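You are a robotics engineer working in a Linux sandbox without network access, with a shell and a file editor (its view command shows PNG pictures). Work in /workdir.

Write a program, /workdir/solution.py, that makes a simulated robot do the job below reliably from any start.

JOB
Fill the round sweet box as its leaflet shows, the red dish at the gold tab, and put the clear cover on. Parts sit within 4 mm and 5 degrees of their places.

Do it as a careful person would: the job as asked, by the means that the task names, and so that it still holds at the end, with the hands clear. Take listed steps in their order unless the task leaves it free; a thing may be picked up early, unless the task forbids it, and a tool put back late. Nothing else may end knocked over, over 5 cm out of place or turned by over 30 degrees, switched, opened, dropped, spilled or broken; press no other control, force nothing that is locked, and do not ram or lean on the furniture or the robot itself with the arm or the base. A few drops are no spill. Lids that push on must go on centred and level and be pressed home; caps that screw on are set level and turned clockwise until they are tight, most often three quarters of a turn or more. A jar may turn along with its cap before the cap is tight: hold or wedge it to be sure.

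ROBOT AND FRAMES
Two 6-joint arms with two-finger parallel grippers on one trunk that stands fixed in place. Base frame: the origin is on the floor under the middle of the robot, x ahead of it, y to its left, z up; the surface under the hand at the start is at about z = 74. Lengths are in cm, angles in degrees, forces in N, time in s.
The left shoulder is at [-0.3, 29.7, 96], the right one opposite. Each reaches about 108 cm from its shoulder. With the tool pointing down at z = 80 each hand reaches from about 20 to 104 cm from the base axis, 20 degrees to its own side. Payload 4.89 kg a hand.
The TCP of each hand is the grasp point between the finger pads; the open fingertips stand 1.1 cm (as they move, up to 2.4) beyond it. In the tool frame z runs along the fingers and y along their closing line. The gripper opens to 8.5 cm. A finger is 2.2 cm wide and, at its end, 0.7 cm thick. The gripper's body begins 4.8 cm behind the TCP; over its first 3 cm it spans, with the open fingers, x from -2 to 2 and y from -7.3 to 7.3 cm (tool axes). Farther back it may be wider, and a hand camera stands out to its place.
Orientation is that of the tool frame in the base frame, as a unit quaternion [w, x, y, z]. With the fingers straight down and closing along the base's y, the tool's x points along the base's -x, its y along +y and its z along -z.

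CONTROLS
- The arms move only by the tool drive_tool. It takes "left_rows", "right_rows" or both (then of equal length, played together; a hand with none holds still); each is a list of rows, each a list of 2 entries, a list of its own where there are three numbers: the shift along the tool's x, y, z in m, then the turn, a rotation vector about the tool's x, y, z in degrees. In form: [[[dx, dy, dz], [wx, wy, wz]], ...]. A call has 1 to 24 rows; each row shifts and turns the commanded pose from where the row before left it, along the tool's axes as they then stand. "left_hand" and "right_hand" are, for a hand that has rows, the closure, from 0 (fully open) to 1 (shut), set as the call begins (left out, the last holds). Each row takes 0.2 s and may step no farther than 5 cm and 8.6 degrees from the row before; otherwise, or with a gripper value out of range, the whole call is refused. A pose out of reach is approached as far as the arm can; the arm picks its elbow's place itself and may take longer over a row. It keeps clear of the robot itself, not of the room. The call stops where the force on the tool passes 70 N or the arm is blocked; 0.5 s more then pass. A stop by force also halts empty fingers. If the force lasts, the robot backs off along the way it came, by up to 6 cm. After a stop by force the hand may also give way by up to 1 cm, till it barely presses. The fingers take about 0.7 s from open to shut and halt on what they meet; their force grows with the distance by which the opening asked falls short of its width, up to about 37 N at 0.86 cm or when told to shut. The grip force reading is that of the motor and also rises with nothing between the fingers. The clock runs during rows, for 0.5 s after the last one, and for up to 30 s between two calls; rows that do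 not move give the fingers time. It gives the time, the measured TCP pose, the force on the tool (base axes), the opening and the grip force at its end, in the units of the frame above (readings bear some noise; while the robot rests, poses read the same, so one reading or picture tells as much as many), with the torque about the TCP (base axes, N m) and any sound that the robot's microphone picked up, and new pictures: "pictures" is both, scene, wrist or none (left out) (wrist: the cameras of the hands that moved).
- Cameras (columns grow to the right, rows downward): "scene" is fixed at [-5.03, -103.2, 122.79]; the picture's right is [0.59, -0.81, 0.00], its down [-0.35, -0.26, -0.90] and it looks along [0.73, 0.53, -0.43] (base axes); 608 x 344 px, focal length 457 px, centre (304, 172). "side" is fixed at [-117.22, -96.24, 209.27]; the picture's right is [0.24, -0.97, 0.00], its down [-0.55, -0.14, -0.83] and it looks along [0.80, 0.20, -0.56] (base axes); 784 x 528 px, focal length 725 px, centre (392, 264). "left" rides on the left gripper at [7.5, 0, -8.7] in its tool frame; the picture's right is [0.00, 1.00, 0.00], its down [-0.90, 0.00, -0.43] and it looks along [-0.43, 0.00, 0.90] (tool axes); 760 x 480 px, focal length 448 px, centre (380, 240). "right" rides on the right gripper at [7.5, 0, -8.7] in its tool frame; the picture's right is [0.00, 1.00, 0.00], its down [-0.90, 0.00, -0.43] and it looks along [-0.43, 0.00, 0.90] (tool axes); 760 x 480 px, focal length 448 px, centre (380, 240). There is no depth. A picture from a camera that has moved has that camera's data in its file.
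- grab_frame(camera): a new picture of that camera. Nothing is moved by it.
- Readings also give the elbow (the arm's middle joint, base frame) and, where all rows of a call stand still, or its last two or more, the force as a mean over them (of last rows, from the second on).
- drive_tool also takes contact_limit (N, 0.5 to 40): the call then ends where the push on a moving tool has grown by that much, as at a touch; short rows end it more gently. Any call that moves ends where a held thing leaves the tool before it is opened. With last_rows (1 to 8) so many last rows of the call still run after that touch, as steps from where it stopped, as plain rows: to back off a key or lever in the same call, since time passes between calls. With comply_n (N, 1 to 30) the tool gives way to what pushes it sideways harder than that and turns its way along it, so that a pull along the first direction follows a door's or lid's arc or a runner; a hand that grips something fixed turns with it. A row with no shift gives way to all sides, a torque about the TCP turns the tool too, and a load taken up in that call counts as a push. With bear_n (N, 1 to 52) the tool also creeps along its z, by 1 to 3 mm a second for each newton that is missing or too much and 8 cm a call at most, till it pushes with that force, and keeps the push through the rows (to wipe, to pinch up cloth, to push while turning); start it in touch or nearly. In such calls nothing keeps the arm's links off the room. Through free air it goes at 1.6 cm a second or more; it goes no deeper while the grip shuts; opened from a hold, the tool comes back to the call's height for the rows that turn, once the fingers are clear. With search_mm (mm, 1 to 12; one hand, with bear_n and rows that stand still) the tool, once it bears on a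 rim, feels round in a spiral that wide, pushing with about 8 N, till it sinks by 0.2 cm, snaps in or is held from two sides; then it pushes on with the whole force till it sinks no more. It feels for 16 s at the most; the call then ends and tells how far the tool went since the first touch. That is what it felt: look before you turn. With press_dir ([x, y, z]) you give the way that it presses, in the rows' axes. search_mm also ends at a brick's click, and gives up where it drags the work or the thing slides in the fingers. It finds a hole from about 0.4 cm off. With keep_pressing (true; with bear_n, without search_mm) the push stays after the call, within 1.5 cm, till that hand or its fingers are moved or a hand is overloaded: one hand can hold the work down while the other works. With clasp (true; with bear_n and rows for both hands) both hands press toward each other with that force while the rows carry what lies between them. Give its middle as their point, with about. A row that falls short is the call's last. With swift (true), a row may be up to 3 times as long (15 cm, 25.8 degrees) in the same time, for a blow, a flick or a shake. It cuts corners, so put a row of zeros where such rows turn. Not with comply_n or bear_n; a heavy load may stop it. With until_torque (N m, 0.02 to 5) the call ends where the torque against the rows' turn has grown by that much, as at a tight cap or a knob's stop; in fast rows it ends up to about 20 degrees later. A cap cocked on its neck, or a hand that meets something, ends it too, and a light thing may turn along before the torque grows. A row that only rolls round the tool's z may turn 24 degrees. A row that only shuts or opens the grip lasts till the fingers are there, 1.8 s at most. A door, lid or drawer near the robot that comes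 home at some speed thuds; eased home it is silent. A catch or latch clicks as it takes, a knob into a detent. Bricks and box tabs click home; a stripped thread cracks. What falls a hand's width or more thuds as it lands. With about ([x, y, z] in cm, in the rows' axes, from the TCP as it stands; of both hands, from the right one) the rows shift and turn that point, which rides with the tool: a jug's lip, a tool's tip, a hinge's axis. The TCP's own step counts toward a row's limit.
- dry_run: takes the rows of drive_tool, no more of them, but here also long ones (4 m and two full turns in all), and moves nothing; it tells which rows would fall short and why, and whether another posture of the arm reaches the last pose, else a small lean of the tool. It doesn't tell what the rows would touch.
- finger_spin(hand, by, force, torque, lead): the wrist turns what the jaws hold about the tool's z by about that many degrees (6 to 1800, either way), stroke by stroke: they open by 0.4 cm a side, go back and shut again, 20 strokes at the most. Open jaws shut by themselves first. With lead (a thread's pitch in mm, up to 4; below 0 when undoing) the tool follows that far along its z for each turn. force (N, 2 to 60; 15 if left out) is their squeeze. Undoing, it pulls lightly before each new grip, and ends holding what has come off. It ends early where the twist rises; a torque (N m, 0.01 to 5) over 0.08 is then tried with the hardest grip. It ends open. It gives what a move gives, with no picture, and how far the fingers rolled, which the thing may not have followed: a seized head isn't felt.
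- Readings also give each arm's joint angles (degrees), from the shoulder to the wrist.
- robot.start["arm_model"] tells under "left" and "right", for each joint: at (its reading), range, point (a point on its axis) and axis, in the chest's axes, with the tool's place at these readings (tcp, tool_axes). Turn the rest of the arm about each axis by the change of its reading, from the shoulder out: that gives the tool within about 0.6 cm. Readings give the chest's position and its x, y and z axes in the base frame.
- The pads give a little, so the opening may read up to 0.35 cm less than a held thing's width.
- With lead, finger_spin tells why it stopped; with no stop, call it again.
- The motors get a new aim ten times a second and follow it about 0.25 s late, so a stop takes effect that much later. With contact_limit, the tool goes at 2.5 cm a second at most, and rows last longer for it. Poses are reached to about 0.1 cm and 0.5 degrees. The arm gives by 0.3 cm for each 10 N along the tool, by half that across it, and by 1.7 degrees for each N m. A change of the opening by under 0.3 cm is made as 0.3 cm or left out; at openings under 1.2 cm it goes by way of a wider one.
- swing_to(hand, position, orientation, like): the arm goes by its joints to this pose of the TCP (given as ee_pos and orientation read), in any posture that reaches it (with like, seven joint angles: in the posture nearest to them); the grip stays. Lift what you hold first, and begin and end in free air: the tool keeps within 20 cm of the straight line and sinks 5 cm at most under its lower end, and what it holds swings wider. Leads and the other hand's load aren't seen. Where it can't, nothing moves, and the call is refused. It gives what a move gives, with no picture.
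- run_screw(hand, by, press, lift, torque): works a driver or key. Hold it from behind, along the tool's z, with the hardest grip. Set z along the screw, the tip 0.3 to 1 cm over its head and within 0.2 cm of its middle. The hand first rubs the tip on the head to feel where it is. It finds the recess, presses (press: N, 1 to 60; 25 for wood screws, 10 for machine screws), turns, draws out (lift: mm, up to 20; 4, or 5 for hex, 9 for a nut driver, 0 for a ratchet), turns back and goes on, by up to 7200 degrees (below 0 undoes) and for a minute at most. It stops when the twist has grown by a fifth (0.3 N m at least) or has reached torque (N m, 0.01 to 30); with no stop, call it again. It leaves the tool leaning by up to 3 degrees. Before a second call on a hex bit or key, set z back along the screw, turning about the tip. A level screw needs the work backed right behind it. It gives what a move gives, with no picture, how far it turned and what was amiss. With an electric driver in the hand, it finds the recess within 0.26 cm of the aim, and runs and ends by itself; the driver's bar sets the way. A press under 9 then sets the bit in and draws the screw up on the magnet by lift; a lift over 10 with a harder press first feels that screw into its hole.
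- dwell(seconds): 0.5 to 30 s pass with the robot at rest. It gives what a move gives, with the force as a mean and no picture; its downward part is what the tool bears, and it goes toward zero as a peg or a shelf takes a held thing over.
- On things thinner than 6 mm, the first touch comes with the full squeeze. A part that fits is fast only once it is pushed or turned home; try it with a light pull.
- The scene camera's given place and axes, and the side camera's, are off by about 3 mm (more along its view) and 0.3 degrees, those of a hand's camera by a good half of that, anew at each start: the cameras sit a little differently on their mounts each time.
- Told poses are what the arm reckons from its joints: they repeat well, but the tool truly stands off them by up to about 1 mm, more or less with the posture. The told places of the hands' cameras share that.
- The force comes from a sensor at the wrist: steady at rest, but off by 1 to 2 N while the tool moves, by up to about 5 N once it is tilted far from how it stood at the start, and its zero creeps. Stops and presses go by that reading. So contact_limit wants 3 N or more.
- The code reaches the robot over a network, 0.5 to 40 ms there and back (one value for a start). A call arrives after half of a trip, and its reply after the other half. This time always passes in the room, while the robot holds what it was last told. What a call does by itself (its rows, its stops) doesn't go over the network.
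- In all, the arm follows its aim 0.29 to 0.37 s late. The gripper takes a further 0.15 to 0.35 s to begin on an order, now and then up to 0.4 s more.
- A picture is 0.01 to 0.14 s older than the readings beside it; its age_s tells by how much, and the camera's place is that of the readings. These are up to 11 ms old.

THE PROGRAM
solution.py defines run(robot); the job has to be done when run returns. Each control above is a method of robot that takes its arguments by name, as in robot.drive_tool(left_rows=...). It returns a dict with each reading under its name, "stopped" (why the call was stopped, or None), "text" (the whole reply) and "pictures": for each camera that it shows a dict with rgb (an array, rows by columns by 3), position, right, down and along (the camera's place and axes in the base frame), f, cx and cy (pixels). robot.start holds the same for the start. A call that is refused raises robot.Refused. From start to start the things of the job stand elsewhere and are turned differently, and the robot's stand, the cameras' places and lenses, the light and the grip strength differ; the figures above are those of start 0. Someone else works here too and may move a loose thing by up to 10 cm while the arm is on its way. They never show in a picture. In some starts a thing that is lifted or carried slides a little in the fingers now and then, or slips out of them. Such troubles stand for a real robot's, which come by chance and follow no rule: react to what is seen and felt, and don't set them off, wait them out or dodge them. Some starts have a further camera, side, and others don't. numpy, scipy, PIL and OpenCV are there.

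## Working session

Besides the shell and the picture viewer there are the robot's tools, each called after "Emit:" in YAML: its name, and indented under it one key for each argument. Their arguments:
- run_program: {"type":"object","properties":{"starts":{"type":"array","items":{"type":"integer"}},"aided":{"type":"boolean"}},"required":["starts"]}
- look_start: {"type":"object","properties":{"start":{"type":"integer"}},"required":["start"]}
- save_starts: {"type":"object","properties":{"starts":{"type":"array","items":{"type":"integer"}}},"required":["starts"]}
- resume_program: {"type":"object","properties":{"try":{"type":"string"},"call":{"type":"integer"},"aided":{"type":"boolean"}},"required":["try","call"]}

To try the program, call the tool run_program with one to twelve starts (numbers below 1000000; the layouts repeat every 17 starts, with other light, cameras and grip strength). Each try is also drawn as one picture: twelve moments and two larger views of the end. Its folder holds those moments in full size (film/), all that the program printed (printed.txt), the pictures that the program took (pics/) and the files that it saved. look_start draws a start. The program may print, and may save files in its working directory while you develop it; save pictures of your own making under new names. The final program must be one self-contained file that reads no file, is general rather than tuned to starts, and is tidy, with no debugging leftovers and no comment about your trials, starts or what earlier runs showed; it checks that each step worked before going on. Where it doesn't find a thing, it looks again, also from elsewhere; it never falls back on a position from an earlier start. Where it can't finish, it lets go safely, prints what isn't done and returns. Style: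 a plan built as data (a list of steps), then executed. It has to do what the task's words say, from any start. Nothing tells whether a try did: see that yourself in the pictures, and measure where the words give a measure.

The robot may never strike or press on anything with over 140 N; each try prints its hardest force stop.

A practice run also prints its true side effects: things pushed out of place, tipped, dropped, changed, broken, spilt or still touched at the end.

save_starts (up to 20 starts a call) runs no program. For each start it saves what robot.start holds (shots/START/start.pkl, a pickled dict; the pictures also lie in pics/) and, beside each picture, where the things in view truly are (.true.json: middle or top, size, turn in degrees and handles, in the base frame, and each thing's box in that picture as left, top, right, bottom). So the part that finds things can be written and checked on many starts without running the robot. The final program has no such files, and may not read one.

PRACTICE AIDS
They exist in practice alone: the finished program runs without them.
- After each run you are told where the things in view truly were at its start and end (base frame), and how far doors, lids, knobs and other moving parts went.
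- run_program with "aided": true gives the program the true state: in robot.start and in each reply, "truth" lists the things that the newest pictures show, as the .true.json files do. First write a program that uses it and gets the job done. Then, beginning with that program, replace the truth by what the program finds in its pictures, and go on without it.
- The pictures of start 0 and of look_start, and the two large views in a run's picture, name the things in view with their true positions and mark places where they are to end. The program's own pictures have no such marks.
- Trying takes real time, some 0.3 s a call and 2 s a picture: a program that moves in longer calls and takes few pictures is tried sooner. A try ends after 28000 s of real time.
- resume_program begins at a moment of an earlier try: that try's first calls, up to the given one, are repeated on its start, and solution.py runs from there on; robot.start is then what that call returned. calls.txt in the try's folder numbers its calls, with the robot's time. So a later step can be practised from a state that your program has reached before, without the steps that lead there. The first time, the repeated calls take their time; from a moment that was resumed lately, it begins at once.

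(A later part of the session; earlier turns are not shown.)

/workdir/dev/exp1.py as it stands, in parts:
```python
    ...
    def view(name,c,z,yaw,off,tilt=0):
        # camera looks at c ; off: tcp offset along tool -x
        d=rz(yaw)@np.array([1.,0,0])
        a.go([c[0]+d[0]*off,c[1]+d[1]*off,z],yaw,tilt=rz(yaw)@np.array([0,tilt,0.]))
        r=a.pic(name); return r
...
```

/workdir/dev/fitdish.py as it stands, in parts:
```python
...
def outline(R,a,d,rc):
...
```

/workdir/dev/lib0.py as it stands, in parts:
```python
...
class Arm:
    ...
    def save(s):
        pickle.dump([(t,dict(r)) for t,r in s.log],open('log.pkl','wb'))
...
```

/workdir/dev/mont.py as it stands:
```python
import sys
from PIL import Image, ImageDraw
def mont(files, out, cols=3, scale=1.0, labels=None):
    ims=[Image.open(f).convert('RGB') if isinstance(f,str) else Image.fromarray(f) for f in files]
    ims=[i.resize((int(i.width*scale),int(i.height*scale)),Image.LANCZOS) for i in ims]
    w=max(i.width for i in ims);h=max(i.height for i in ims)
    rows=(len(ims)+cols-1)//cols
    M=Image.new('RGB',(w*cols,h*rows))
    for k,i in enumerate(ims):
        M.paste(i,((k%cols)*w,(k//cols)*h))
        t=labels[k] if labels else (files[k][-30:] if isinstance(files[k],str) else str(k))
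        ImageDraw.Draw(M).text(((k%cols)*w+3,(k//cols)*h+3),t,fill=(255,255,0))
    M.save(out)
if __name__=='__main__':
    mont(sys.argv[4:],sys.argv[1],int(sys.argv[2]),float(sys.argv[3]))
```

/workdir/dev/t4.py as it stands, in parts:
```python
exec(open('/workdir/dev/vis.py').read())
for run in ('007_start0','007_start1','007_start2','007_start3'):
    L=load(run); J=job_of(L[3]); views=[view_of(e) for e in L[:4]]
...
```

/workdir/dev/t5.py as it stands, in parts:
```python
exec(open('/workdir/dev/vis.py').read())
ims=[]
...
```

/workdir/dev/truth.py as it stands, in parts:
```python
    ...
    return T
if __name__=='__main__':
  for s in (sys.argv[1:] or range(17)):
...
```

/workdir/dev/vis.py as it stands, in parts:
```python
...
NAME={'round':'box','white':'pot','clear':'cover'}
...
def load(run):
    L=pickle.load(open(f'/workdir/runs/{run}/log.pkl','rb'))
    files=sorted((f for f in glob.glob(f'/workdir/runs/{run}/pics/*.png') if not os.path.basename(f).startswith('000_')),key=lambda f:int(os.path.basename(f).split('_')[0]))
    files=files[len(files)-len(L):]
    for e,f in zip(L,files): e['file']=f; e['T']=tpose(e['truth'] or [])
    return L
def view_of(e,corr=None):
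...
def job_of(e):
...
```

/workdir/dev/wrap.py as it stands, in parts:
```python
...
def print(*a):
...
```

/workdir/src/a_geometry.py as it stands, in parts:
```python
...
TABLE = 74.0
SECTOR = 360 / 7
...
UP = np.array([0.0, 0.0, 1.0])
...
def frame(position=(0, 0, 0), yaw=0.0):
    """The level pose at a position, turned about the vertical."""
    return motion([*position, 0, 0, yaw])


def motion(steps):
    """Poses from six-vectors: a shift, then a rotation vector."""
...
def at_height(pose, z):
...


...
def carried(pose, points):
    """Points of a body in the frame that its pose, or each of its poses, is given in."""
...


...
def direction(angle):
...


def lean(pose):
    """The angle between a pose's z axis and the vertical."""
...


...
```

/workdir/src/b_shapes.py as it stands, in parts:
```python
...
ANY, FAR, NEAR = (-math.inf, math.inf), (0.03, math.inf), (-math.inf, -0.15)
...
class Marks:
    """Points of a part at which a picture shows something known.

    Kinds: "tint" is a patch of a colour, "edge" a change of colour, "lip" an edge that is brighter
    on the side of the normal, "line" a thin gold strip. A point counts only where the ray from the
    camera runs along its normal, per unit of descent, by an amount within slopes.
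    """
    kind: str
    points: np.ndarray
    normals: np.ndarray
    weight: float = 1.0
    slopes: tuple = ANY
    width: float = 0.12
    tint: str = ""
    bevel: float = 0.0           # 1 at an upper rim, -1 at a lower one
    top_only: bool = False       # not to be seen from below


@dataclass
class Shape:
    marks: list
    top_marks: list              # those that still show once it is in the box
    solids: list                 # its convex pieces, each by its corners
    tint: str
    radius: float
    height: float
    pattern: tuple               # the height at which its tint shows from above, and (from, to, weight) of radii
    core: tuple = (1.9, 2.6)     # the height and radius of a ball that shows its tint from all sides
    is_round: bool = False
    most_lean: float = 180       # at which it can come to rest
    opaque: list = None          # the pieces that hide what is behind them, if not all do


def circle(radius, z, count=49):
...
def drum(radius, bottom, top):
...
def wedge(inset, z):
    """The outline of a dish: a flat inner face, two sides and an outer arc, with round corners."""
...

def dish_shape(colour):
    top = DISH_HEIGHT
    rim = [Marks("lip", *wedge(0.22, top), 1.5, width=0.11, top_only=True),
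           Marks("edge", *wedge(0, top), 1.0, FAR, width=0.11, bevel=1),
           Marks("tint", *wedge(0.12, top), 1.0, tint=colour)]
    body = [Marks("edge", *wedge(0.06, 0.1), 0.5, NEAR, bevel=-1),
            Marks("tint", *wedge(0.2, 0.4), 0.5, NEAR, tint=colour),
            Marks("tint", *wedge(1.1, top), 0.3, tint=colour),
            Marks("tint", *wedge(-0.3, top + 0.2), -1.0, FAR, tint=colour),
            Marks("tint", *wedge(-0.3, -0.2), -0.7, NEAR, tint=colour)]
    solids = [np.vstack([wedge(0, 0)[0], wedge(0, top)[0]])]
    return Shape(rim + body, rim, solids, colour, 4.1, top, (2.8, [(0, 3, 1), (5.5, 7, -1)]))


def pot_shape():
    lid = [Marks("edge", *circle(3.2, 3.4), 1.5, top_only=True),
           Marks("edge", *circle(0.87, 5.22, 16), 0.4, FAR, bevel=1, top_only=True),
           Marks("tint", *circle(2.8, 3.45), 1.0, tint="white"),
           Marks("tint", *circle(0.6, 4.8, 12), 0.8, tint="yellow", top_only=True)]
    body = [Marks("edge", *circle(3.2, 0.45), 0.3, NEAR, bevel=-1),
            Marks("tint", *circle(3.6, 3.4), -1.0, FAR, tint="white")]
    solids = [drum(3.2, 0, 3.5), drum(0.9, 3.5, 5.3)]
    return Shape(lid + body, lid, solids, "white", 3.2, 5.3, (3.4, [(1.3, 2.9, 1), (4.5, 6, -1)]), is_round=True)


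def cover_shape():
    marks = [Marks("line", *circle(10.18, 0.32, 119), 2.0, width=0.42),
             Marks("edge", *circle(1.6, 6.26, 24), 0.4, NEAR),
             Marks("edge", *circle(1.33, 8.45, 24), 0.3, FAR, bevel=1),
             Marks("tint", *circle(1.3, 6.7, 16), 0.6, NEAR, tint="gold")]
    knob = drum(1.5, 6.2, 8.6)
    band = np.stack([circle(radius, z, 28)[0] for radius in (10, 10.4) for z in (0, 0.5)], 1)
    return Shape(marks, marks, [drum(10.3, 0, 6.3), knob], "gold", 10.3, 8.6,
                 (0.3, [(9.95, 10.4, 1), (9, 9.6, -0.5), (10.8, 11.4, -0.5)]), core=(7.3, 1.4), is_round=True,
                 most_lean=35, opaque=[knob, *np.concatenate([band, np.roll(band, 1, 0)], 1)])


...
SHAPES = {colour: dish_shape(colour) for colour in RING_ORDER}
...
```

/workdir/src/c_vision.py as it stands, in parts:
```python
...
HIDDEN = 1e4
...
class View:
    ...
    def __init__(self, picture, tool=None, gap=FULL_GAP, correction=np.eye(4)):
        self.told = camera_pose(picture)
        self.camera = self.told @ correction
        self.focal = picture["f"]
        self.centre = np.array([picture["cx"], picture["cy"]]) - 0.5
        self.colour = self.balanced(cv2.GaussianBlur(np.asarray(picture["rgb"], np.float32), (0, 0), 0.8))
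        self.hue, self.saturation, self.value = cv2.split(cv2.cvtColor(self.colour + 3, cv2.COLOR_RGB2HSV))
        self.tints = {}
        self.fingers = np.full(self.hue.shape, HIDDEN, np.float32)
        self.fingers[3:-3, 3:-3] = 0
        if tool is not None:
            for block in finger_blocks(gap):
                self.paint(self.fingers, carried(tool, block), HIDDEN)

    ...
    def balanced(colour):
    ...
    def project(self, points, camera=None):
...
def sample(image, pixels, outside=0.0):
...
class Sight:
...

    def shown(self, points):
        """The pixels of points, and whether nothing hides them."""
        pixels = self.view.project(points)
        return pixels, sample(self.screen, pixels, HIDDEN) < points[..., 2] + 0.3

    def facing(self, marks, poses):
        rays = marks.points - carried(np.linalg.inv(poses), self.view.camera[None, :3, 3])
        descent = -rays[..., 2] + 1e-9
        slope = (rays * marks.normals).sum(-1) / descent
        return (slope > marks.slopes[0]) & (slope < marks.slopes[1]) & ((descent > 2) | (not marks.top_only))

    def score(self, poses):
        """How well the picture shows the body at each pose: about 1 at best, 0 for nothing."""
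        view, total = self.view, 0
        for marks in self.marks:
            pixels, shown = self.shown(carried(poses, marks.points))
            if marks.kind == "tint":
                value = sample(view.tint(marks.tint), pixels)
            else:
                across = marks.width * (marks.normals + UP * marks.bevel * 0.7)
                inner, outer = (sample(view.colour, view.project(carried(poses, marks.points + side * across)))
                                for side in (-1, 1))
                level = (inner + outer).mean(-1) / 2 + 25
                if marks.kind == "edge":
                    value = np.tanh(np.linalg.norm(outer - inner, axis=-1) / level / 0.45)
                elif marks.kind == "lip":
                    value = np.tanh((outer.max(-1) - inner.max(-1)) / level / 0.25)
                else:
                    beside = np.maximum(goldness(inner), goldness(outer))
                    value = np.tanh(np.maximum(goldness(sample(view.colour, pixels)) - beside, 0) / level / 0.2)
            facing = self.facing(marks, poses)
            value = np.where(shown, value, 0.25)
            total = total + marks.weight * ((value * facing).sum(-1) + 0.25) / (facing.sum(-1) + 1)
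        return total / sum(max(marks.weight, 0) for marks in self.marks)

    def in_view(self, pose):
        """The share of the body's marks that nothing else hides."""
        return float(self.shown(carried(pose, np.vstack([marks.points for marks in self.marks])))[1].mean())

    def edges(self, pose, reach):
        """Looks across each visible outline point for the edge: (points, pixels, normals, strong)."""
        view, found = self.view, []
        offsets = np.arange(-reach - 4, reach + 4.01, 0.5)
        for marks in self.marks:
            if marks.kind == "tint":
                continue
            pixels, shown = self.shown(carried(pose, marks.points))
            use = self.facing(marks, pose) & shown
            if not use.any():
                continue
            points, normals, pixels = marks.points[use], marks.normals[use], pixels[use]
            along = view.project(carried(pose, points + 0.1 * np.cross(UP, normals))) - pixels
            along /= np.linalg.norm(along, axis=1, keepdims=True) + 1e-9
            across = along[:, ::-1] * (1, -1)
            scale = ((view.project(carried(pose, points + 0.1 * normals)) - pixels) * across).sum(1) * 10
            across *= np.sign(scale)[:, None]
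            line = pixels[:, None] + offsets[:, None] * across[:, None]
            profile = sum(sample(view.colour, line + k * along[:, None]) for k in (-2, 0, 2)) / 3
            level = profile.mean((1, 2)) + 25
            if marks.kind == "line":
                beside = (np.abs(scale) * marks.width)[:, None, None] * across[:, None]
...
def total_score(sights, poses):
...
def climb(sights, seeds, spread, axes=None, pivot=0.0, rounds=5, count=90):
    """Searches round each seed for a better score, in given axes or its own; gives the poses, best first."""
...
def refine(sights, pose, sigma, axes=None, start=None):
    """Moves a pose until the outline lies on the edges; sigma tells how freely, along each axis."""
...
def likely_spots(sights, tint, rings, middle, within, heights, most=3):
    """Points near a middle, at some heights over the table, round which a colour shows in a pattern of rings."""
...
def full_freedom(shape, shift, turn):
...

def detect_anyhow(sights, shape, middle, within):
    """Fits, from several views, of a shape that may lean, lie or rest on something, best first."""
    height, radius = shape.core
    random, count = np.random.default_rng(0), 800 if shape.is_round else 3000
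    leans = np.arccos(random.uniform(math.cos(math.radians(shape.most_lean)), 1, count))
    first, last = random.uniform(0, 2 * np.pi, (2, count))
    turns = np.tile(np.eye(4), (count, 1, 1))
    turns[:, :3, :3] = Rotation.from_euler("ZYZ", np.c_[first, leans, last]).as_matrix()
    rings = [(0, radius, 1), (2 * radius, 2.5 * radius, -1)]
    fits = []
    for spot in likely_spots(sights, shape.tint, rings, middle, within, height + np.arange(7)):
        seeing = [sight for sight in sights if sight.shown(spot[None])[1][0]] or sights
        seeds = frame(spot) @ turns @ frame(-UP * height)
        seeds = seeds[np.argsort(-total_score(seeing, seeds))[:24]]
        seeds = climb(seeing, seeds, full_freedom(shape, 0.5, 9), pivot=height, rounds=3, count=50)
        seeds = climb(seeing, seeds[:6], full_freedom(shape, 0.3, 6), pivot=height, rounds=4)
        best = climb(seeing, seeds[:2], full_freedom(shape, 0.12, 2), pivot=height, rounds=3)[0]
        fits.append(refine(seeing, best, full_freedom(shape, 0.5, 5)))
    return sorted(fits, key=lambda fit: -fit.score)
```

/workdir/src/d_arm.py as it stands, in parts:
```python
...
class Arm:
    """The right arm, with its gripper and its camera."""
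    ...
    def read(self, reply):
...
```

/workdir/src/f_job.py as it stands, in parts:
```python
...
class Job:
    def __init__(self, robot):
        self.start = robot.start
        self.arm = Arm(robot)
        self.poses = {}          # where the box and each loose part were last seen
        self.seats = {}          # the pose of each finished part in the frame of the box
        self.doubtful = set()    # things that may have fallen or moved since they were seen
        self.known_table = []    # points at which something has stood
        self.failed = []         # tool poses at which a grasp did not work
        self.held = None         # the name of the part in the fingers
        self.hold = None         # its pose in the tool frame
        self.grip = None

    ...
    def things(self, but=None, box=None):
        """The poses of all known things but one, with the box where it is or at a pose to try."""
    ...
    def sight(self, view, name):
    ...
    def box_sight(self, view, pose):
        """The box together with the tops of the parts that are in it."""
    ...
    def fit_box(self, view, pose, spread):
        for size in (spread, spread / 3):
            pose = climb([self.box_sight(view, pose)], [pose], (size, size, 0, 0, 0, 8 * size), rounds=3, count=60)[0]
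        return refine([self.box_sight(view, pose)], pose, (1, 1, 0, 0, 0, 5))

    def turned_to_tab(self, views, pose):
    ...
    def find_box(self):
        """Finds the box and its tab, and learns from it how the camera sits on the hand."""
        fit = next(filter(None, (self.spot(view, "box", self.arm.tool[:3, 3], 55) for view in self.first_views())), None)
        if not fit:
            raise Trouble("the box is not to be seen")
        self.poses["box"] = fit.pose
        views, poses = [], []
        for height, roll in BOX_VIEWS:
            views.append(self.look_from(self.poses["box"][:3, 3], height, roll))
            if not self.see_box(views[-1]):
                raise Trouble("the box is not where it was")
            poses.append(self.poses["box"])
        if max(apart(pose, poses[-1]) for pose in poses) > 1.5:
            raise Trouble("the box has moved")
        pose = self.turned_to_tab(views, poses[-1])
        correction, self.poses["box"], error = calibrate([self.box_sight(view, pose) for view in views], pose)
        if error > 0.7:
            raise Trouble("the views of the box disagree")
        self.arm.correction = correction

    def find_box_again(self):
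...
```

View /workdir/pics/a.png

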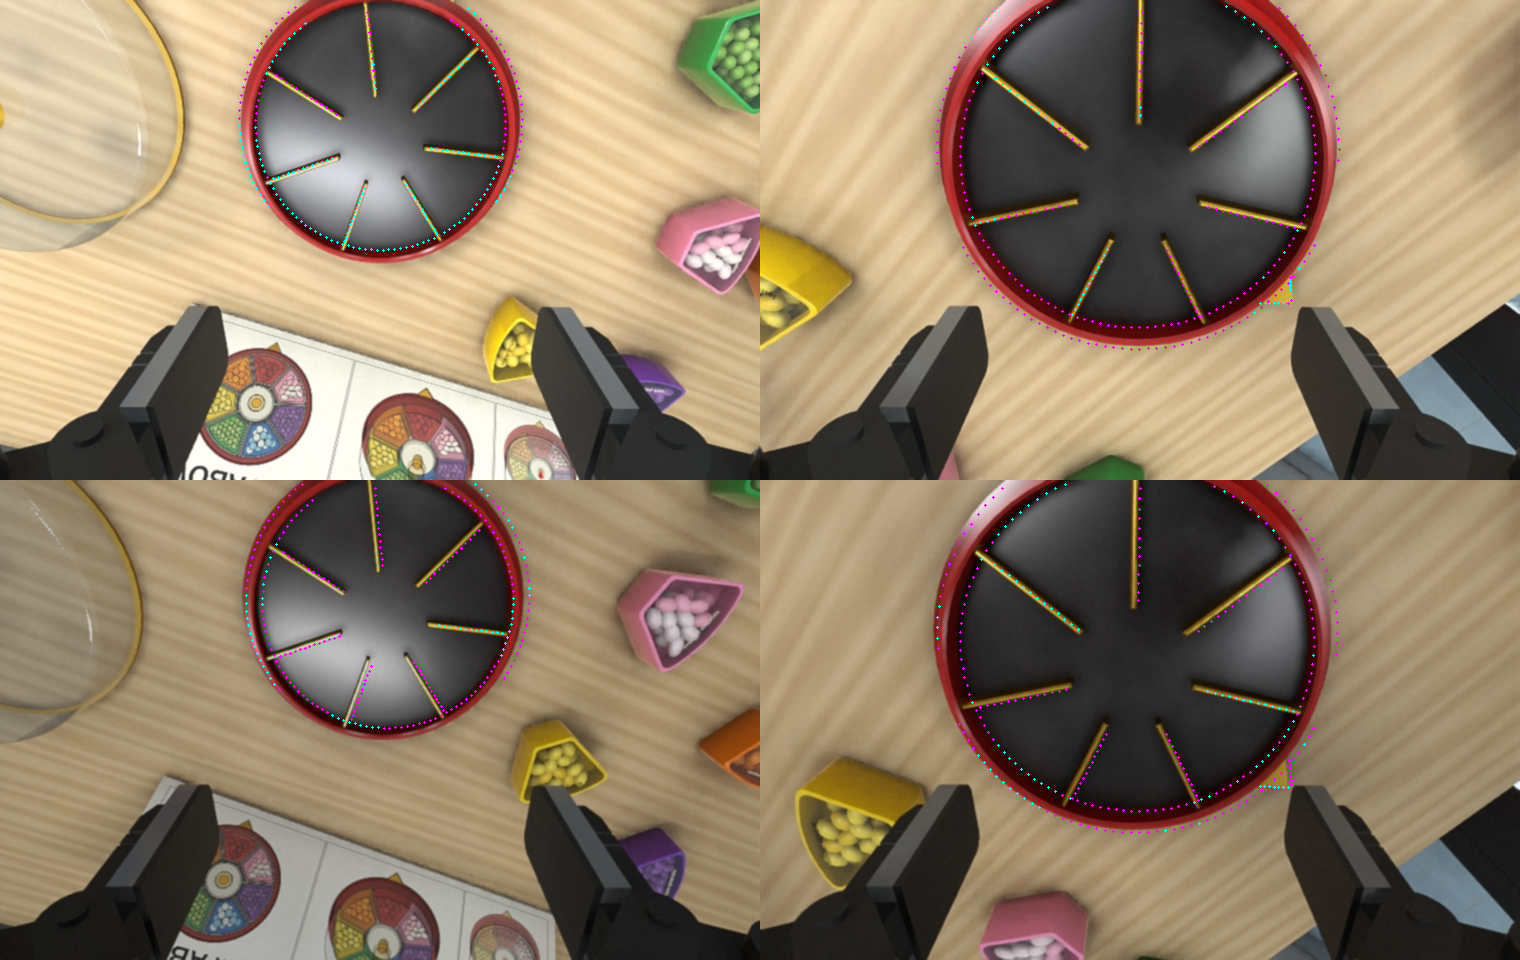

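```bash
cd /workdir && python3 - <<'E'
import re
def sub(f,a,b,n=1):
    s=open(f).read(); assert s.count(a)>=1,(f,a); open(f,'w').write(s.replace(a,b) if n==0 else s.replace(a,b,n))
f='src/b_shapes.py'
sub(f,"""    top_only: bool = False       # not to be seen from below
""","""    top_only: bool = False       # not to be seen from below
    glossy: bool = True          # glare can hide it
""")
sub(f,"""    solids = [drum(3.2, 0, 3.5), drum(0.9, 3.5, 5.3)]
""","""    lid, body = ([replace(marks, glossy=False) for marks in part] for part in (lid, body))
    solids = [drum(3.2, 0, 3.5), drum(0.9, 3.5, 5.3)]
""")
f='src/c_vision.py'
sub(f,"""        self.colour = self.balanced(cv2.GaussianBlur(np.asarray(picture["rgb"], np.float32), (0, 0), 0.8))
""","""        colour = cv2.GaussianBlur(np.asarray(picture["rgb"], np.float32), (0, 0), 0.8)
        self.glare = cv2.dilate((colour.min(-1) > 228).astype(np.float32), np.ones((5, 5)))
        self.colour = self.balanced(colour)
""")
sub(f,'''    def shown(self, points):
        """The pixels of points, and whether nothing hides them."""
        pixels = self.view.project(points)
        return pixels, sample(self.screen, pixels, HIDDEN) < points[..., 2] + 0.3
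''','''    def shown(self, points, glossy=False):
        """The pixels of points, and whether nothing hides them."""
        pixels = self.view.project(points)
        shown = sample(self.screen, pixels, HIDDEN) < points[..., 2] + 0.3
        return pixels, shown & (sample(self.view.glare, pixels) < 0.5) if glossy else shown
''')
sub(f,"self.shown(carried(poses, marks.points))","self.shown(carried(poses, marks.points), marks.glossy)")
sub(f,"self.shown(carried(pose, marks.points))","self.shown(carried(pose, marks.points), marks.glossy)")
f='src/f_job.py'
sub(f,"""        return refine([self.box_sight(view, pose)], pose, (1, 1, 0, 0, 0, 5))
""","""        fit = refine([self.box_sight(view, pose)], pose, (1, 1, 0 if self.calibrated else 0.5, 0, 0, 5))
        return replace(fit, pose=at_height(fit.pose, TABLE))
""")
sub(f,"""        self.arm.correction = correction
""","""        self.arm.correction, self.calibrated = correction, True
""")
sub(f,"""        self.arm = Arm(robot)
""","""        self.arm = Arm(robot)
        self.calibrated = False
""")
E
cat > dev/t6.py <<'E'
exec(open('/workdir/dev/vis.py').read())
def cases():
    for run in ('009_start4','009_start6','009_start8'):
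        L=load(run); idx=[i for i,e in enumerate(L) if 'drop' in e]
        for i in idx[::3]: yield run,L[i]['drop'],L[i:i+3]
    L=load('008_start0'); yield '008','red',L[41:44]; yield '008','red',L[46:49]; yield '008','cover',L[-3:]
    L=load('007_start2'); yield '007','green',[L[i] for i in (102,104,105)]
def truth_of(name,es):
    return [t for e in es for t in e['truth'] if NAME.get(t['name'].split()[0],t['name'].split()[0])==name][0]
if __name__=='__main__':
    ims=[]
    for run,name,es in cases():
        t=truth_of(name,es); row=[]
        e=es[1]; v=view_of(e); c=v.project(np.array(t['centre'],float)); r=110 if name!='cover' else 170
        M=np.float32([[125/r,0,125-c[0]*125/r],[0,125/r,125-c[1]*125/r]])
        im=cv2.warpAffine(np.clip(v.colour,0,255).astype(np.uint8),M,(250,250)); cv2.putText(im,f"{len(ims)} {name} {t.get('tilt',0)}",(4,16),0,.55,(255,255,255),2); ims.append(im)
    while len(ims)%6: ims.append(ims[0]*0)
    Image.fromarray(np.vstack([np.hstack(ims[i:i+6]) for i in range(0,len(ims),6)])).save('/workdir/pics/a.png')
E
python3 dev/t6.py
```

```text
(no output)
```

View /workdir/pics/a.png

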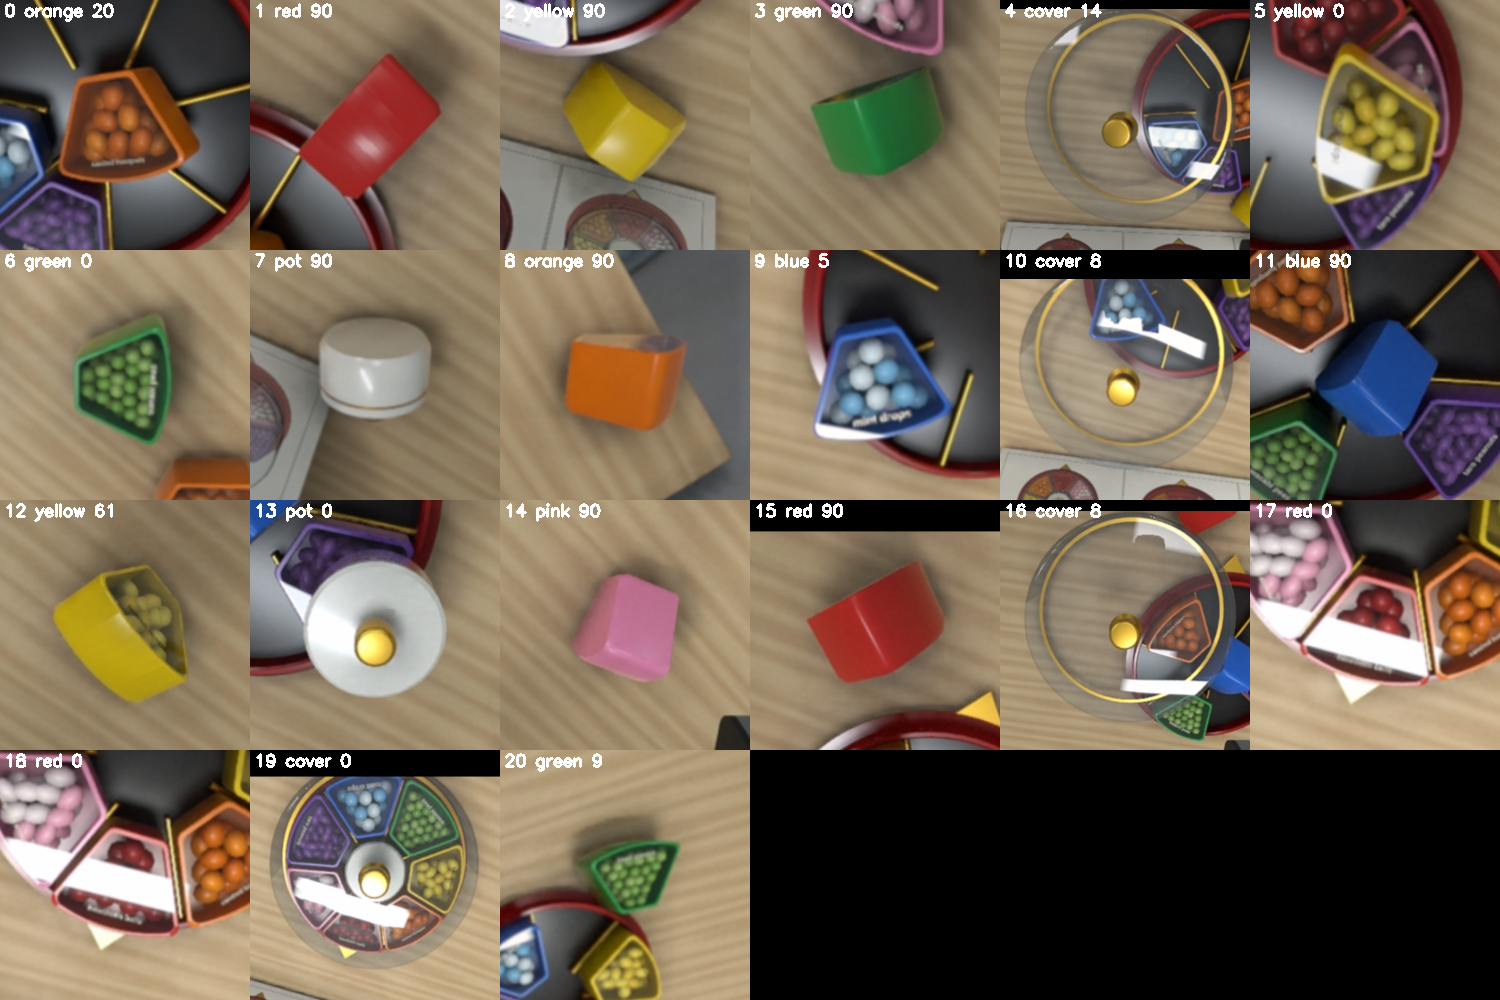

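```bash
cd /workdir && python3 - <<'E'
f='src/c_vision.py'
s=open(f).read()
i=s.index('def detect_anyhow')
s=s[:i]+'''def distinct(poses, most):
    """The first few poses that differ from each other."""
    kept = []
    for pose in poses:
        if len(kept) < most and all(np.linalg.norm((pose - other)[:3] * (1, 1, 1, 0.3)) > 0.5 for other in kept):
            kept.append(pose)
    return kept


def merit(fit):
    return fit.score + fit.agreement / 2


def detect_anyhow(sights, shape, middle, within):
    """Fits, from several views, of a shape that may lean, lie or rest on something, best first."""
    height, radius = shape.core
    random, count = np.random.default_rng(0), 2000 if shape.is_round else 5000
    fits = []
    for spot in likely_spots(sights, shape.tint, [(0, radius, 1), (2 * radius, 2.5 * radius, -1)], middle, within,
                             height + np.arange(7)):
        seeing = [sight for sight in sights if sight.shown(spot[None])[1][0]] or sights
        rough = [replace(sight, marks=[replace(marks, points=marks.points[::3], normals=marks.normals[::3])
                                       for marks in sight.marks]) for sight in seeing]
        for least, most in shape.leans:
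            turns = np.c_[random.uniform(0, 360, count), random.uniform(least, most, count), random.uniform(0, 360, count)]
            steps = np.c_[spot + 0.8 * random.normal(size=(count, 3)),
                          Rotation.from_euler("ZYZ", turns, degrees=True).as_rotvec(degrees=True)]
            seeds = motion(steps) @ frame(-UP * height)
            seeds = distinct(seeds[np.argsort(-total_score(rough, seeds))[:200]], 30)
            seeds = distinct(climb(rough, seeds, full_freedom(shape, 0.6, 10), pivot=height, rounds=3, count=50), 8)
            seeds = distinct(climb(rough, seeds, full_freedom(shape, 0.4, 7), pivot=height, rounds=4), 3)
            seeds = climb(seeing, seeds, full_freedom(shape, 0.15, 2.5), pivot=height, rounds=3)
            fits += [refine(seeing, seed, full_freedom(shape, 0.5, 5)) for seed in seeds]
    return sorted(fits, key=merit, reverse=True)
'''
open(f,'w').write(s)
f='src/b_shapes.py'
s=open(f).read()
s=s.replace("    most_lean: float = 180       # at which it can come to rest\n","    leans: tuple = ((0, 30), (40, 180))     # at which it can come to rest\n").replace("most_lean=35","leans=((0, 35),)")
open(f,'w').write(s)
E
cat > dev/t7.py <<'E'
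__name__='x'
exec(open('/workdir/dev/t6.py').read())
sel=[int(a) for a in sys.argv[1:]]
for k,(run,name,es) in enumerate(cases()):
    if sel and k not in sel: continue
    t=truth_of(name,es); J=job_of(es[0]); vs=[view_of(e) for e in es]; t0=time.time()
    fits=detect_anyhow([J.sight(v,name) for v in vs],SHAPES[name],J.things()[name][:3,3],20)
    def err(f): return np.linalg.norm(carried(f.pose,np.array([[0,0,SHAPES[name].height/2]]))[0]-t['centre'])
    def ok(f): return err(f)<.5 and abs(lean(f.pose)-t.get('tilt',0))<6
    other=[f for f in fits if np.linalg.norm((f.pose-fits[0].pose)[:3,2:]*(1,.3))>.3 or (not SHAPES[name].is_round and np.linalg.norm(f.pose[:3,0]-fits[0].pose[:3,0])>.3)]
    print(k,name,t.get('tilt',0),'OK ' if ok(fits[0]) else 'BAD',f'{err(fits[0]):.2f}',F_(fits[0]),'| next',F_(other[0]) if other else '', 'good' if other and ok(other[0]) else '',f'{time.time()-t0:.0f}s',flush=True)
E
(python3 dev/t7.py 0 2 4 6 8 10 12 14 16 18 20 > /tmp/a.txt & python3 dev/t7.py 1 3 5 7 9 11 13 15 17 19 > /tmp/b.txt; wait); sort -n /tmp/a.txt /tmp/b.txt
```

```text
0 orange 20 OK  0.07 (65.23,-57.04,75.52 y-17.1 l20.2) s0.90 a0.97 n355 | next (64.15,-57.64,80.00 y-17.2 l163.4) s0.60 a0.67 n119  8s
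1 red 90 OK  0.42 (59.13,-45.37,76.91 y-62.4 l85.7) s0.62 a0.74 n143 | next (59.39,-45.81,76.91 y123.9 l85.7) s0.61 a0.77 n148 good 7s
2 yellow 90 OK  0.25 (77.73,-60.56,76.63 y26.8 l90.6) s0.57 a0.71 n144 | next (77.86,-60.46,76.50 y-151.1 l89.9) s0.57 a0.66 n180 good 6s
3 green 90 OK  0.11 (89.19,-32.72,76.53 y105.6 l89.9) s0.64 a0.94 n254 | next (89.23,-32.86,77.21 y99.6 l91.5) s0.52 a0.54 n110  7s
4 cover 14 OK  0.12 (58.01,-67.13,76.46 y-24.6 l14.0) s0.79 a0.98 n362 | next (82.00,-77.72,78.46 y-29.7 l71.0) s0.35 a0.20 n33  1s
5 yellow 0 OK  0.11 (64.13,-48.72,78.50 y-118.0 l0.7) s0.80 a0.93 n310 | next (64.17,-48.70,82.63 y-118.1 l179.1) s0.62 a0.88 n137  7s
6 green 0 OK  0.10 (72.08,-34.46,73.98 y83.3 l0.3) s0.77 a0.96 n351 | next (70.90,-32.07,77.88 y-138.0 l124.9) s0.56 a0.57 n104  7s
7 pot 90 BAD 1.39 (95.13,-48.22,78.19 y97.8 l152.7) s0.37 a0.45 n33 | next (94.60,-48.34,75.27 y-121.8 l35.6) s0.38 a0.36 n73  2s
8 orange 90 BAD 0.63 (80.58,-9.74,77.02 y92.6 l98.4) s0.51 a0.57 n91 | next (80.39,-9.23,76.25 y-118.6 l115.6) s0.46 a0.37 n50  6s
9 blue 5 OK  0.14 (62.00,-60.99,76.06 y-22.3 l5.3) s0.76 a0.98 n318 | next (61.73,-60.27,75.80 y-22.3 l7.9) s0.66 a0.70 n229 good 7s
10 cover 8 OK  0.22 (67.38,-63.49,75.46 y134.3 l8.4) s0.75 a0.98 n325 | next (66.80,-45.58,76.45 y2.9 l27.2) s0.38 a0.19 n23  1s
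11 blue 90 BAD 1.45 (62.50,-55.00,78.59 y105.0 l93.6) s0.46 a0.58 n69 | next (65.98,-53.86,79.38 y109.3 l99.0) s0.51 a0.40 n107  6s
12 yellow 61 BAD 0.29 (83.20,-38.00,77.69 y-57.7 l116.0) s0.64 a0.85 n173 | next (84.94,-41.03,76.27 y-59.3 l61.0) s0.61 a0.85 n345 good 7s
13 pot 0 OK  0.16 (71.56,-49.68,78.57 y72.4 l0.3) s0.88 a0.98 n185 | next (70.61,-50.63,82.48 y164.6 l133.3) s0.41 a0.47 n36  2s
14 pink 90 BAD 1.21 (79.89,-23.96,77.47 y-1.6 l165.8) s0.40 a0.45 n71 | next (81.41,-25.45,77.29 y44.8 l127.1) s0.39 a0.45 n76  6s
15 red 90 BAD 1.01 (46.96,-49.22,77.15 y-112.9 l129.9) s0.49 a0.42 n76 | next (48.92,-48.71,77.39 y96.6 l133.5) s0.45 a0.45 n84  6s
16 cover 8 OK  0.14 (53.27,-59.14,75.39 y123.4 l7.9) s0.79 a0.96 n308 | next (73.26,-48.91,81.82 y102.4 l52.9) s0.36 a0.19 n15  1s
17 red 0 OK  0.17 (66.44,-60.46,74.74 y-44.5 l0.7) s0.64 a0.99 n282 | next (67.67,-61.69,74.14 y-44.9 l23.3) s0.54 a0.64 n214  6s
18 red 0 OK  0.14 (67.49,-61.70,74.72 y-46.3 l0.5) s0.63 a0.97 n282 | next (66.81,-60.60,75.35 y-41.1 l24.4) s0.51 a0.61 n192  6s
19 cover 0 OK  0.21 (62.89,-56.86,74.85 y-78.5 l0.4) s0.39 a0.95 n60 | next (64.13,-54.69,72.49 y-155.3 l30.8) s0.37 a0.48 n29  1s
20 green 9 OK  0.04 (62.76,-41.53,74.41 y127.8 l9.6) s0.75 a0.82 n290 | next (63.74,-42.58,78.16 y123.2 l135.5) s0.55 a0.51 n100  6s
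```

```bash
cd /workdir && python3 - <<'E'
def sub(f,a,b,n=1):
    s=open(f).read(); assert s.count(a)>=1,(f,a); open(f,'w').write(s.replace(a,b) if n==0 else s.replace(a,b,n))
f='src/b_shapes.py'
sub(f,"""    top_only: bool = False       # not to be seen from below
""","""    face: int = 0                # 1 if it shows only from above, -1 if only from below
    wall: bool = False           # on an upright wall, where that is seen edge on
""")
sub(f,"top_only=True","face=1",0)
sub(f,"""    leans: tuple = ((0, 30), (40, 180))     # at which it can come to rest
""","""    side_marks: tuple = ()       # further marks that tell how it lies when it has fallen
    rests: tuple = ((0, 0, -1),)     # the normals of the faces that it can lie on
""")
sub(f,"""                 leans=((0, 35),), opaque=""","""                 opaque=""")
sub(f,"""def dish_shape(colour):""",'''def wall_marks(outline, heights, tint):
    """The marks of an upright wall round a convex outline."""
    normals = circle(1, 0, 24)[1]
    farthest = outline[(normals @ outline.T).argmax(1)]
    points, normals = np.vstack([farthest + UP * z for z in heights]), np.vstack([normals] * len(heights))
    return [Marks("edge", points, normals, 1.0, wall=True),
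            Marks("tint", points - 0.3 * normals, normals, 1.0, tint=tint, wall=True),
            Marks("tint", points + 0.35 * normals, normals, -1.0, tint=tint, wall=True)]


def dish_shape(colour):''')
sub(f,"""    solids = [np.vstack([wedge(0, 0)[0], wedge(0, top)[0]])]
    return Shape(rim + body, rim, solids, colour, 4.1, top, (2.8, [(0, 3, 1), (5.5, 7, -1)]))
""","""    sides = [*wall_marks(wedge(0, 0)[0], np.linspace(0.5, top - 0.5, 7), colour),
             Marks("edge", *wedge(1.3, top), 1.5, width=0.4, face=1),
             Marks("edge", *wedge(1.3, 0), -1.5, width=0.4, face=-1)]
    solids = [np.vstack([wedge(0, 0)[0], wedge(0, top)[0]])]
    rests = [-UP, UP, *(direction(angle) for angle in (0, 180, 90 + SECTOR / 2, -90 - SECTOR / 2))]
    return Shape(rim + body, rim, solids, colour, 4.1, top, (2.8, [(0, 3, 1), (5.5, 7, -1)]),
                 side_marks=sides, rests=rests)
""")
sub(f,"""    lid, body = ([replace(marks, glossy=False) for marks in part] for part in (lid, body))
""","""    sides = [*wall_marks(circle(3.2, 0)[0], np.linspace(0.5, 3, 7), "white"),
             Marks("tint", *circle(2.8, 0.3), 0.5, tint="white"),
             Marks("tint", *circle(3.5, -0.2), -0.7, NEAR, tint="white")]
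    lid, body, sides = ([replace(marks, glossy=False) for marks in part] for part in (lid, body, sides))
""")
sub(f,"""(3.4, [(1.3, 2.9, 1), (4.5, 6, -1)]), is_round=True)""","""(3.4, [(1.3, 2.9, 1), (4.5, 6, -1)]), is_round=True,
                 side_marks=sides, rests=(-UP, direction(0), direction(0) * 0.6 + UP * 0.8))""")
f='src/c_vision.py'
sub(f,"""        descent = -rays[..., 2] + 1e-9
        slope = (rays * marks.normals).sum(-1) / descent
        return (slope > marks.slopes[0]) & (slope < marks.slopes[1]) & ((descent > 2) | (not marks.top_only))
""","""        outward, descent = (rays * marks.normals).sum(-1), -rays[..., 2] + 1e-9
        if marks.wall:
            return np.abs(outward) < 0.13 * np.linalg.norm(rays[..., :2], axis=-1)
        slope = outward / descent
        return (slope > marks.slopes[0]) & (slope < marks.slopes[1]) & (descent * marks.face >= 2 * abs(marks.face))
""")
sub(f,"""            if marks.kind == "tint":
                continue""","""            if marks.kind in ("tint", "grain"):
                continue""")
sub(f,"""            along = view.project(carried(pose, points + 0.1 * np.cross(UP, normals))) - pixels
""","""            along = view.project(carried(pose, points + 0.1 * (UP if marks.wall else np.cross(UP, normals)))) - pixels
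""")
sub(f,"""                if marks.kind == "edge":
                    value""","""                if marks.kind in ("edge", "grain"):
                    value""")
sub('src/b_shapes.py','Marks("edge", *wedge(1.3','Marks("grain", *wedge(1.3',0)
s=open(f).read()
i=s.index('def detect_anyhow')
s=s[:i]+'''def detect_anyhow(sights, shape, middle, within):
    """Fits, from several views, of a shape that may lean, lie or rest on something, best first."""
    height, radius = shape.core
    random, count = np.random.default_rng(0), 2000
    rings = [(0, radius, 1), (2 * radius, 2.5 * radius, -1)]
    sights = [replace(sight, marks=[*shape.marks, *shape.side_marks]) for sight in sights]
    fits = []
    for spot in likely_spots(sights, shape.tint, rings, middle, within, height + np.arange(7)):
        seeing = [sight for sight in sights if sight.shown(spot[None])[1][0]] or sights
        rough = [sight.thinned() for sight in seeing]
        for normal in shape.rests:
            lying = motion([0, 0, 0, *Rotation.align_vectors(-UP, normal)[0].as_rotvec(degrees=True)])
            places = motion(np.c_[spot + 0.8 * random.normal(size=(count, 3)), np.zeros((count, 2)),
                                  random.uniform(0, 360, count)])
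            seeds = places @ motion(random.normal(size=(count, 6)) * (0, 0, 0, 12, 12, 0)) @ lying @ frame(-UP * height)
            seeds = distinct(seeds[np.argsort(-total_score(rough, seeds))[:200]], 16)
            seeds = distinct(climb(rough, seeds, full_freedom(shape, 0.6, 10), pivot=height, rounds=3, count=50), 5)
            seeds = distinct(climb(rough, seeds, full_freedom(shape, 0.4, 7), pivot=height, rounds=4), 2)
            seeds = climb(seeing, seeds, full_freedom(shape, 0.15, 2.5), pivot=height, rounds=3)
            fits += [refine(seeing, seed, full_freedom(shape, 0.5, 5)) for seed in seeds]
    return sorted(fits, key=merit, reverse=True)
'''
open(f,'w').write(s)
sub(f,'''    def in_view(self, pose):''','''    def thinned(self):
        """The same sight with fewer points, for a quick first search."""
        return replace(self, marks=[replace(marks, points=marks.points[::5], normals=marks.normals[::5])
                                    for marks in self.marks])

    def in_view(self, pose):''')
E
cat > dev/r7.sh <<'E'
(python3 dev/t7.py $(seq 0 2 40) > /tmp/a.txt 2>&1 & python3 dev/t7.py $(seq 1 2 41) > /tmp/b.txt 2>&1; wait); sort -n /tmp/a.txt /tmp/b.txt | sed 's/([^y]* y/(y/g'
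E
sh dev/r7.sh
```

```text
0 orange 20 OK  0.07 (y-17.1 l20.3) s0.79 a0.93 n372 | next (y-19.6 l32.3) s0.69 a0.57 n238  19s
1 red 90 OK  0.19 (y127.8 l90.2) s0.56 a0.83 n190 | next (y19.4 l93.3) s0.53 a0.72 n208 good 17s
2 yellow 90 OK  0.18 (y14.7 l89.9) s0.54 a0.76 n240 | next (y-9.3 l90.2) s0.52 a0.75 n237 good 16s
3 green 90 OK  0.09 (y105.6 l89.9) s0.58 a0.92 n287 | next (y105.8 l90.2) s0.48 a0.81 n309 good 18s
4 cover 14 OK  0.11 (y-112.1 l14.0) s0.78 a0.96 n355 | next (y-130.7 l9.2) s0.32 a0.13 n22  1s
5 yellow 0 OK  0.12 (y-117.9 l1.0) s0.72 a0.87 n326 | next (y-117.9 l175.9) s0.46 a0.84 n160  18s
6 green 0 OK  0.10 (y83.6 l4.2) s0.69 a0.80 n326 | next (y82.4 l26.0) s0.54 a0.47 n199  18s
7 pot 90 BAD 0.38 (y-9.0 l67.8) s0.49 a0.40 n91 | next (y-8.4 l144.0) s0.45 a0.44 n52  5s
8 orange 90 OK  0.14 (y96.6 l90.0) s0.48 a0.80 n213 | next (y100.0 l94.5) s0.42 a0.67 n142 good 15s
9 blue 5 OK  0.13 (y-22.4 l5.2) s0.74 a0.94 n344 | next (y-22.2 l174.1) s0.44 a0.84 n157  16s
10 cover 8 OK  0.21 (y-98.4 l8.4) s0.75 a0.97 n325 | next (y158.5 l40.0) s0.39 a0.17 n22  1s
11 blue 90 OK  0.07 (y-70.7 l89.3) s0.49 a0.90 n149 | next (y-70.7 l91.2) s0.47 a0.80 n200 good 15s
12 yellow 61 OK  0.13 (y-60.0 l61.0) s0.59 a0.78 n350 | next (y-60.4 l119.0) s0.53 a0.74 n180  16s
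13 pot 0 OK  0.16 (y21.0 l0.2) s0.85 a0.93 n214 | next (y155.3 l178.8) s0.60 a0.90 n103  4s
14 pink 90 OK  0.13 (y-24.7 l89.4) s0.42 a0.82 n174 | next (y-9.0 l147.6) s0.36 a0.48 n76  14s
15 red 90 OK  0.09 (y90.4 l89.8) s0.58 a0.92 n225 | next (y90.6 l90.2) s0.49 a0.83 n316 good 16s
16 cover 8 OK  0.13 (y79.4 l8.0) s0.79 a0.97 n312 | next (y-132.4 l15.5) s0.32 a0.13 n17  1s
17 red 0 OK  0.16 (y-44.6 l0.5) s0.53 a0.97 n304 | next (y64.5 l33.0) s0.47 a0.40 n150  14s
18 red 0 OK  0.13 (y-46.3 l0.6) s0.53 a0.96 n301 | next (y-49.1 l18.0) s0.52 a0.46 n176  15s
19 cover 0 BAD 0.62 (y-11.0 l5.5) s0.41 a0.62 n50 | next (y-177.2 l26.9) s0.37 a0.46 n32  1s
20 green 9 OK  0.05 (y127.9 l9.7) s0.69 a0.79 n306 | next (y-4.3 l3.9) s0.53 a0.44 n169  14s
```

```bash
cd /workdir && python3 - <<'E'
def sub(f,a,b,n=1):
    s=open(f).read(); assert s.count(a)>=1,(f,a); open(f,'w').write(s.replace(a,b) if n==0 else s.replace(a,b,n))
f='src/b_shapes.py'
sub(f,"""             Marks("tint", *circle(2.8, 0.3), 0.5, tint="white"),
""","""             Marks("edge", *circle(3.2, 3.3), 0.7, FAR, bevel=1),
             Marks("edge", *circle(3.2, 0.1), 0.7, NEAR, bevel=-1, face=-1),
             Marks("tint", *circle(2.8, 0.3), 0.5, tint="white"),
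""")
f='src/c_vision.py'
sub(f,"""            fits += [refine(seeing, seed, full_freedom(shape, 0.5, 5)) for seed in seeds]
    return sorted(fits, key=merit, reverse=True)
""","""            fits += [(refine(seeing, seed, full_freedom(shape, 0.5, 5)), seeing) for seed in seeds]
        if max(merit(fit) for fit, _ in fits) > 0.85:
            break
    polished = []
    for fit, seeing in sorted(fits, key=lambda pair: -merit(pair[0]))[:3]:
        seeds = climb(seeing, [fit.pose] * 3, full_freedom(shape, 0.25, 4), pivot=height)
        polished += [refine(seeing, seed, full_freedom(shape, 0.5, 5)) for seed in (fit.pose, *seeds)]
    return sorted(polished, key=merit, reverse=True)
""")
f='dev/t7.py'
s=open(f).read()
s+='''    row=[]
    for v in vs:
        c=v.project(np.array(t['centre'],float)); r=100 if name!='cover' else 170; k_=80/r
        im=cv2.warpAffine(np.clip(v.colour,0,255).astype(np.uint8),np.float32([[k_,0,80-c[0]*k_],[0,k_,80-c[1]*k_]]),(160,160))
        sol=SHAPES[name].solids[0]
        for q,z in zip((v.project(carried(fits[0].pose,sol))-c)*k_+80,sol[:,2]): cv2.circle(im,(int(q[0]),int(q[1])),1 if z>1 else 0,(0,255,255) if z>1 else (255,0,255),-1)
        row.append(im)
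    cv2.putText(row[0],str(k),(3,14),0,.5,(255,255,255),2); Image.fromarray(np.hstack(row)).save(f'/tmp/case{k}.png')
'''
open(f,'w').write(s)
E
sh dev/r7.sh; python3 -c "
import numpy as np
from PIL import Image
I=[np.array(Image.open(f'/tmp/case{k}.png')) for k in (1,2,3,7,8,11,12,14,15)]
Image.fromarray(np.vstack([np.hstack(I[i:i+3]) for i in (0,3,6)])).save('/workdir/pics/a.png')"
```

```text
0 orange 20 OK  0.08 (y-17.1 l20.5) s0.79 a0.93 n373 | next (y-16.9 l159.5) s0.44 a0.84 n157  7s
1 red 90 OK  0.19 (y127.5 l90.2) s0.56 a0.83 n190 | next (y20.7 l93.2) s0.53 a0.72 n214 good 7s
2 yellow 90 OK  0.18 (y12.7 l89.8) s0.54 a0.77 n243 | next (y0.2 l90.2) s0.52 a0.75 n237 good 7s
3 green 90 OK  0.09 (y105.6 l89.9) s0.58 a0.92 n287 | next (y105.8 l90.2) s0.48 a0.81 n310 good 7s
4 cover 14 OK  0.11 (y-112.1 l14.0) s0.78 a0.96 n355 | next   1s
5 yellow 0 OK  0.10 (y-117.9 l0.4) s0.73 a0.88 n338 | next (y-117.6 l176.0) s0.49 a0.80 n148  7s
6 green 0 OK  0.10 (y83.2 l0.2) s0.70 a0.93 n381 | next (y83.4 l46.4) s0.56 a0.38 n163  7s
7 pot 90 OK  0.23 (y107.2 l93.2) s0.54 a0.61 n161 | next (y-116.4 l83.5) s0.48 a0.58 n210  6s
8 orange 90 OK  0.14 (y96.6 l89.9) s0.48 a0.80 n214 | next (y100.2 l94.5) s0.43 a0.66 n140 good 7s
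9 blue 5 OK  0.12 (y-22.3 l4.6) s0.73 a0.94 n338 | next (y-22.2 l174.1) s0.44 a0.84 n156  7s
10 cover 8 OK  0.21 (y91.9 l8.4) s0.75 a0.98 n325 | next   1s
11 blue 90 OK  0.07 (y-70.6 l89.3) s0.49 a0.91 n150 | next (y-70.7 l91.3) s0.47 a0.80 n200 good 7s
12 yellow 61 OK  0.15 (y-60.2 l61.1) s0.59 a0.81 n364 | next (y-60.7 l118.9) s0.53 a0.76 n185  7s
13 pot 0 OK  0.18 (y22.1 l0.3) s0.80 a0.95 n305 | next (y157.2 l179.7) s0.63 a0.67 n157  3s
14 pink 90 OK  0.13 (y-24.7 l89.5) s0.47 a0.86 n140 | next (y-8.5 l147.3) s0.36 a0.49 n78  15s
15 red 90 OK  0.09 (y90.3 l89.8) s0.58 a0.92 n225 | next (y90.6 l90.2) s0.49 a0.83 n315 good 7s
16 cover 8 OK  0.14 (y-87.2 l7.9) s0.80 a0.97 n313 | next   1s
17 red 0 OK  0.16 (y-44.6 l0.2) s0.53 a0.97 n304 | next (y68.1 l32.1) s0.49 a0.38 n152  7s
18 red 0 OK  0.12 (y-46.3 l0.4) s0.54 a0.96 n306 | next (y-48.7 l18.0) s0.53 a0.47 n186  7s
19 cover 0 BAD 0.70 (y89.5 l7.0) s0.41 a0.63 n45 | next (y-177.3 l25.3) s0.38 a0.53 n35  1s
20 green 9 OK  0.05 (y127.9 l9.7) s0.69 a0.79 n306 | next (y-3.9 l3.6) s0.53 a0.43 n165  7s
```

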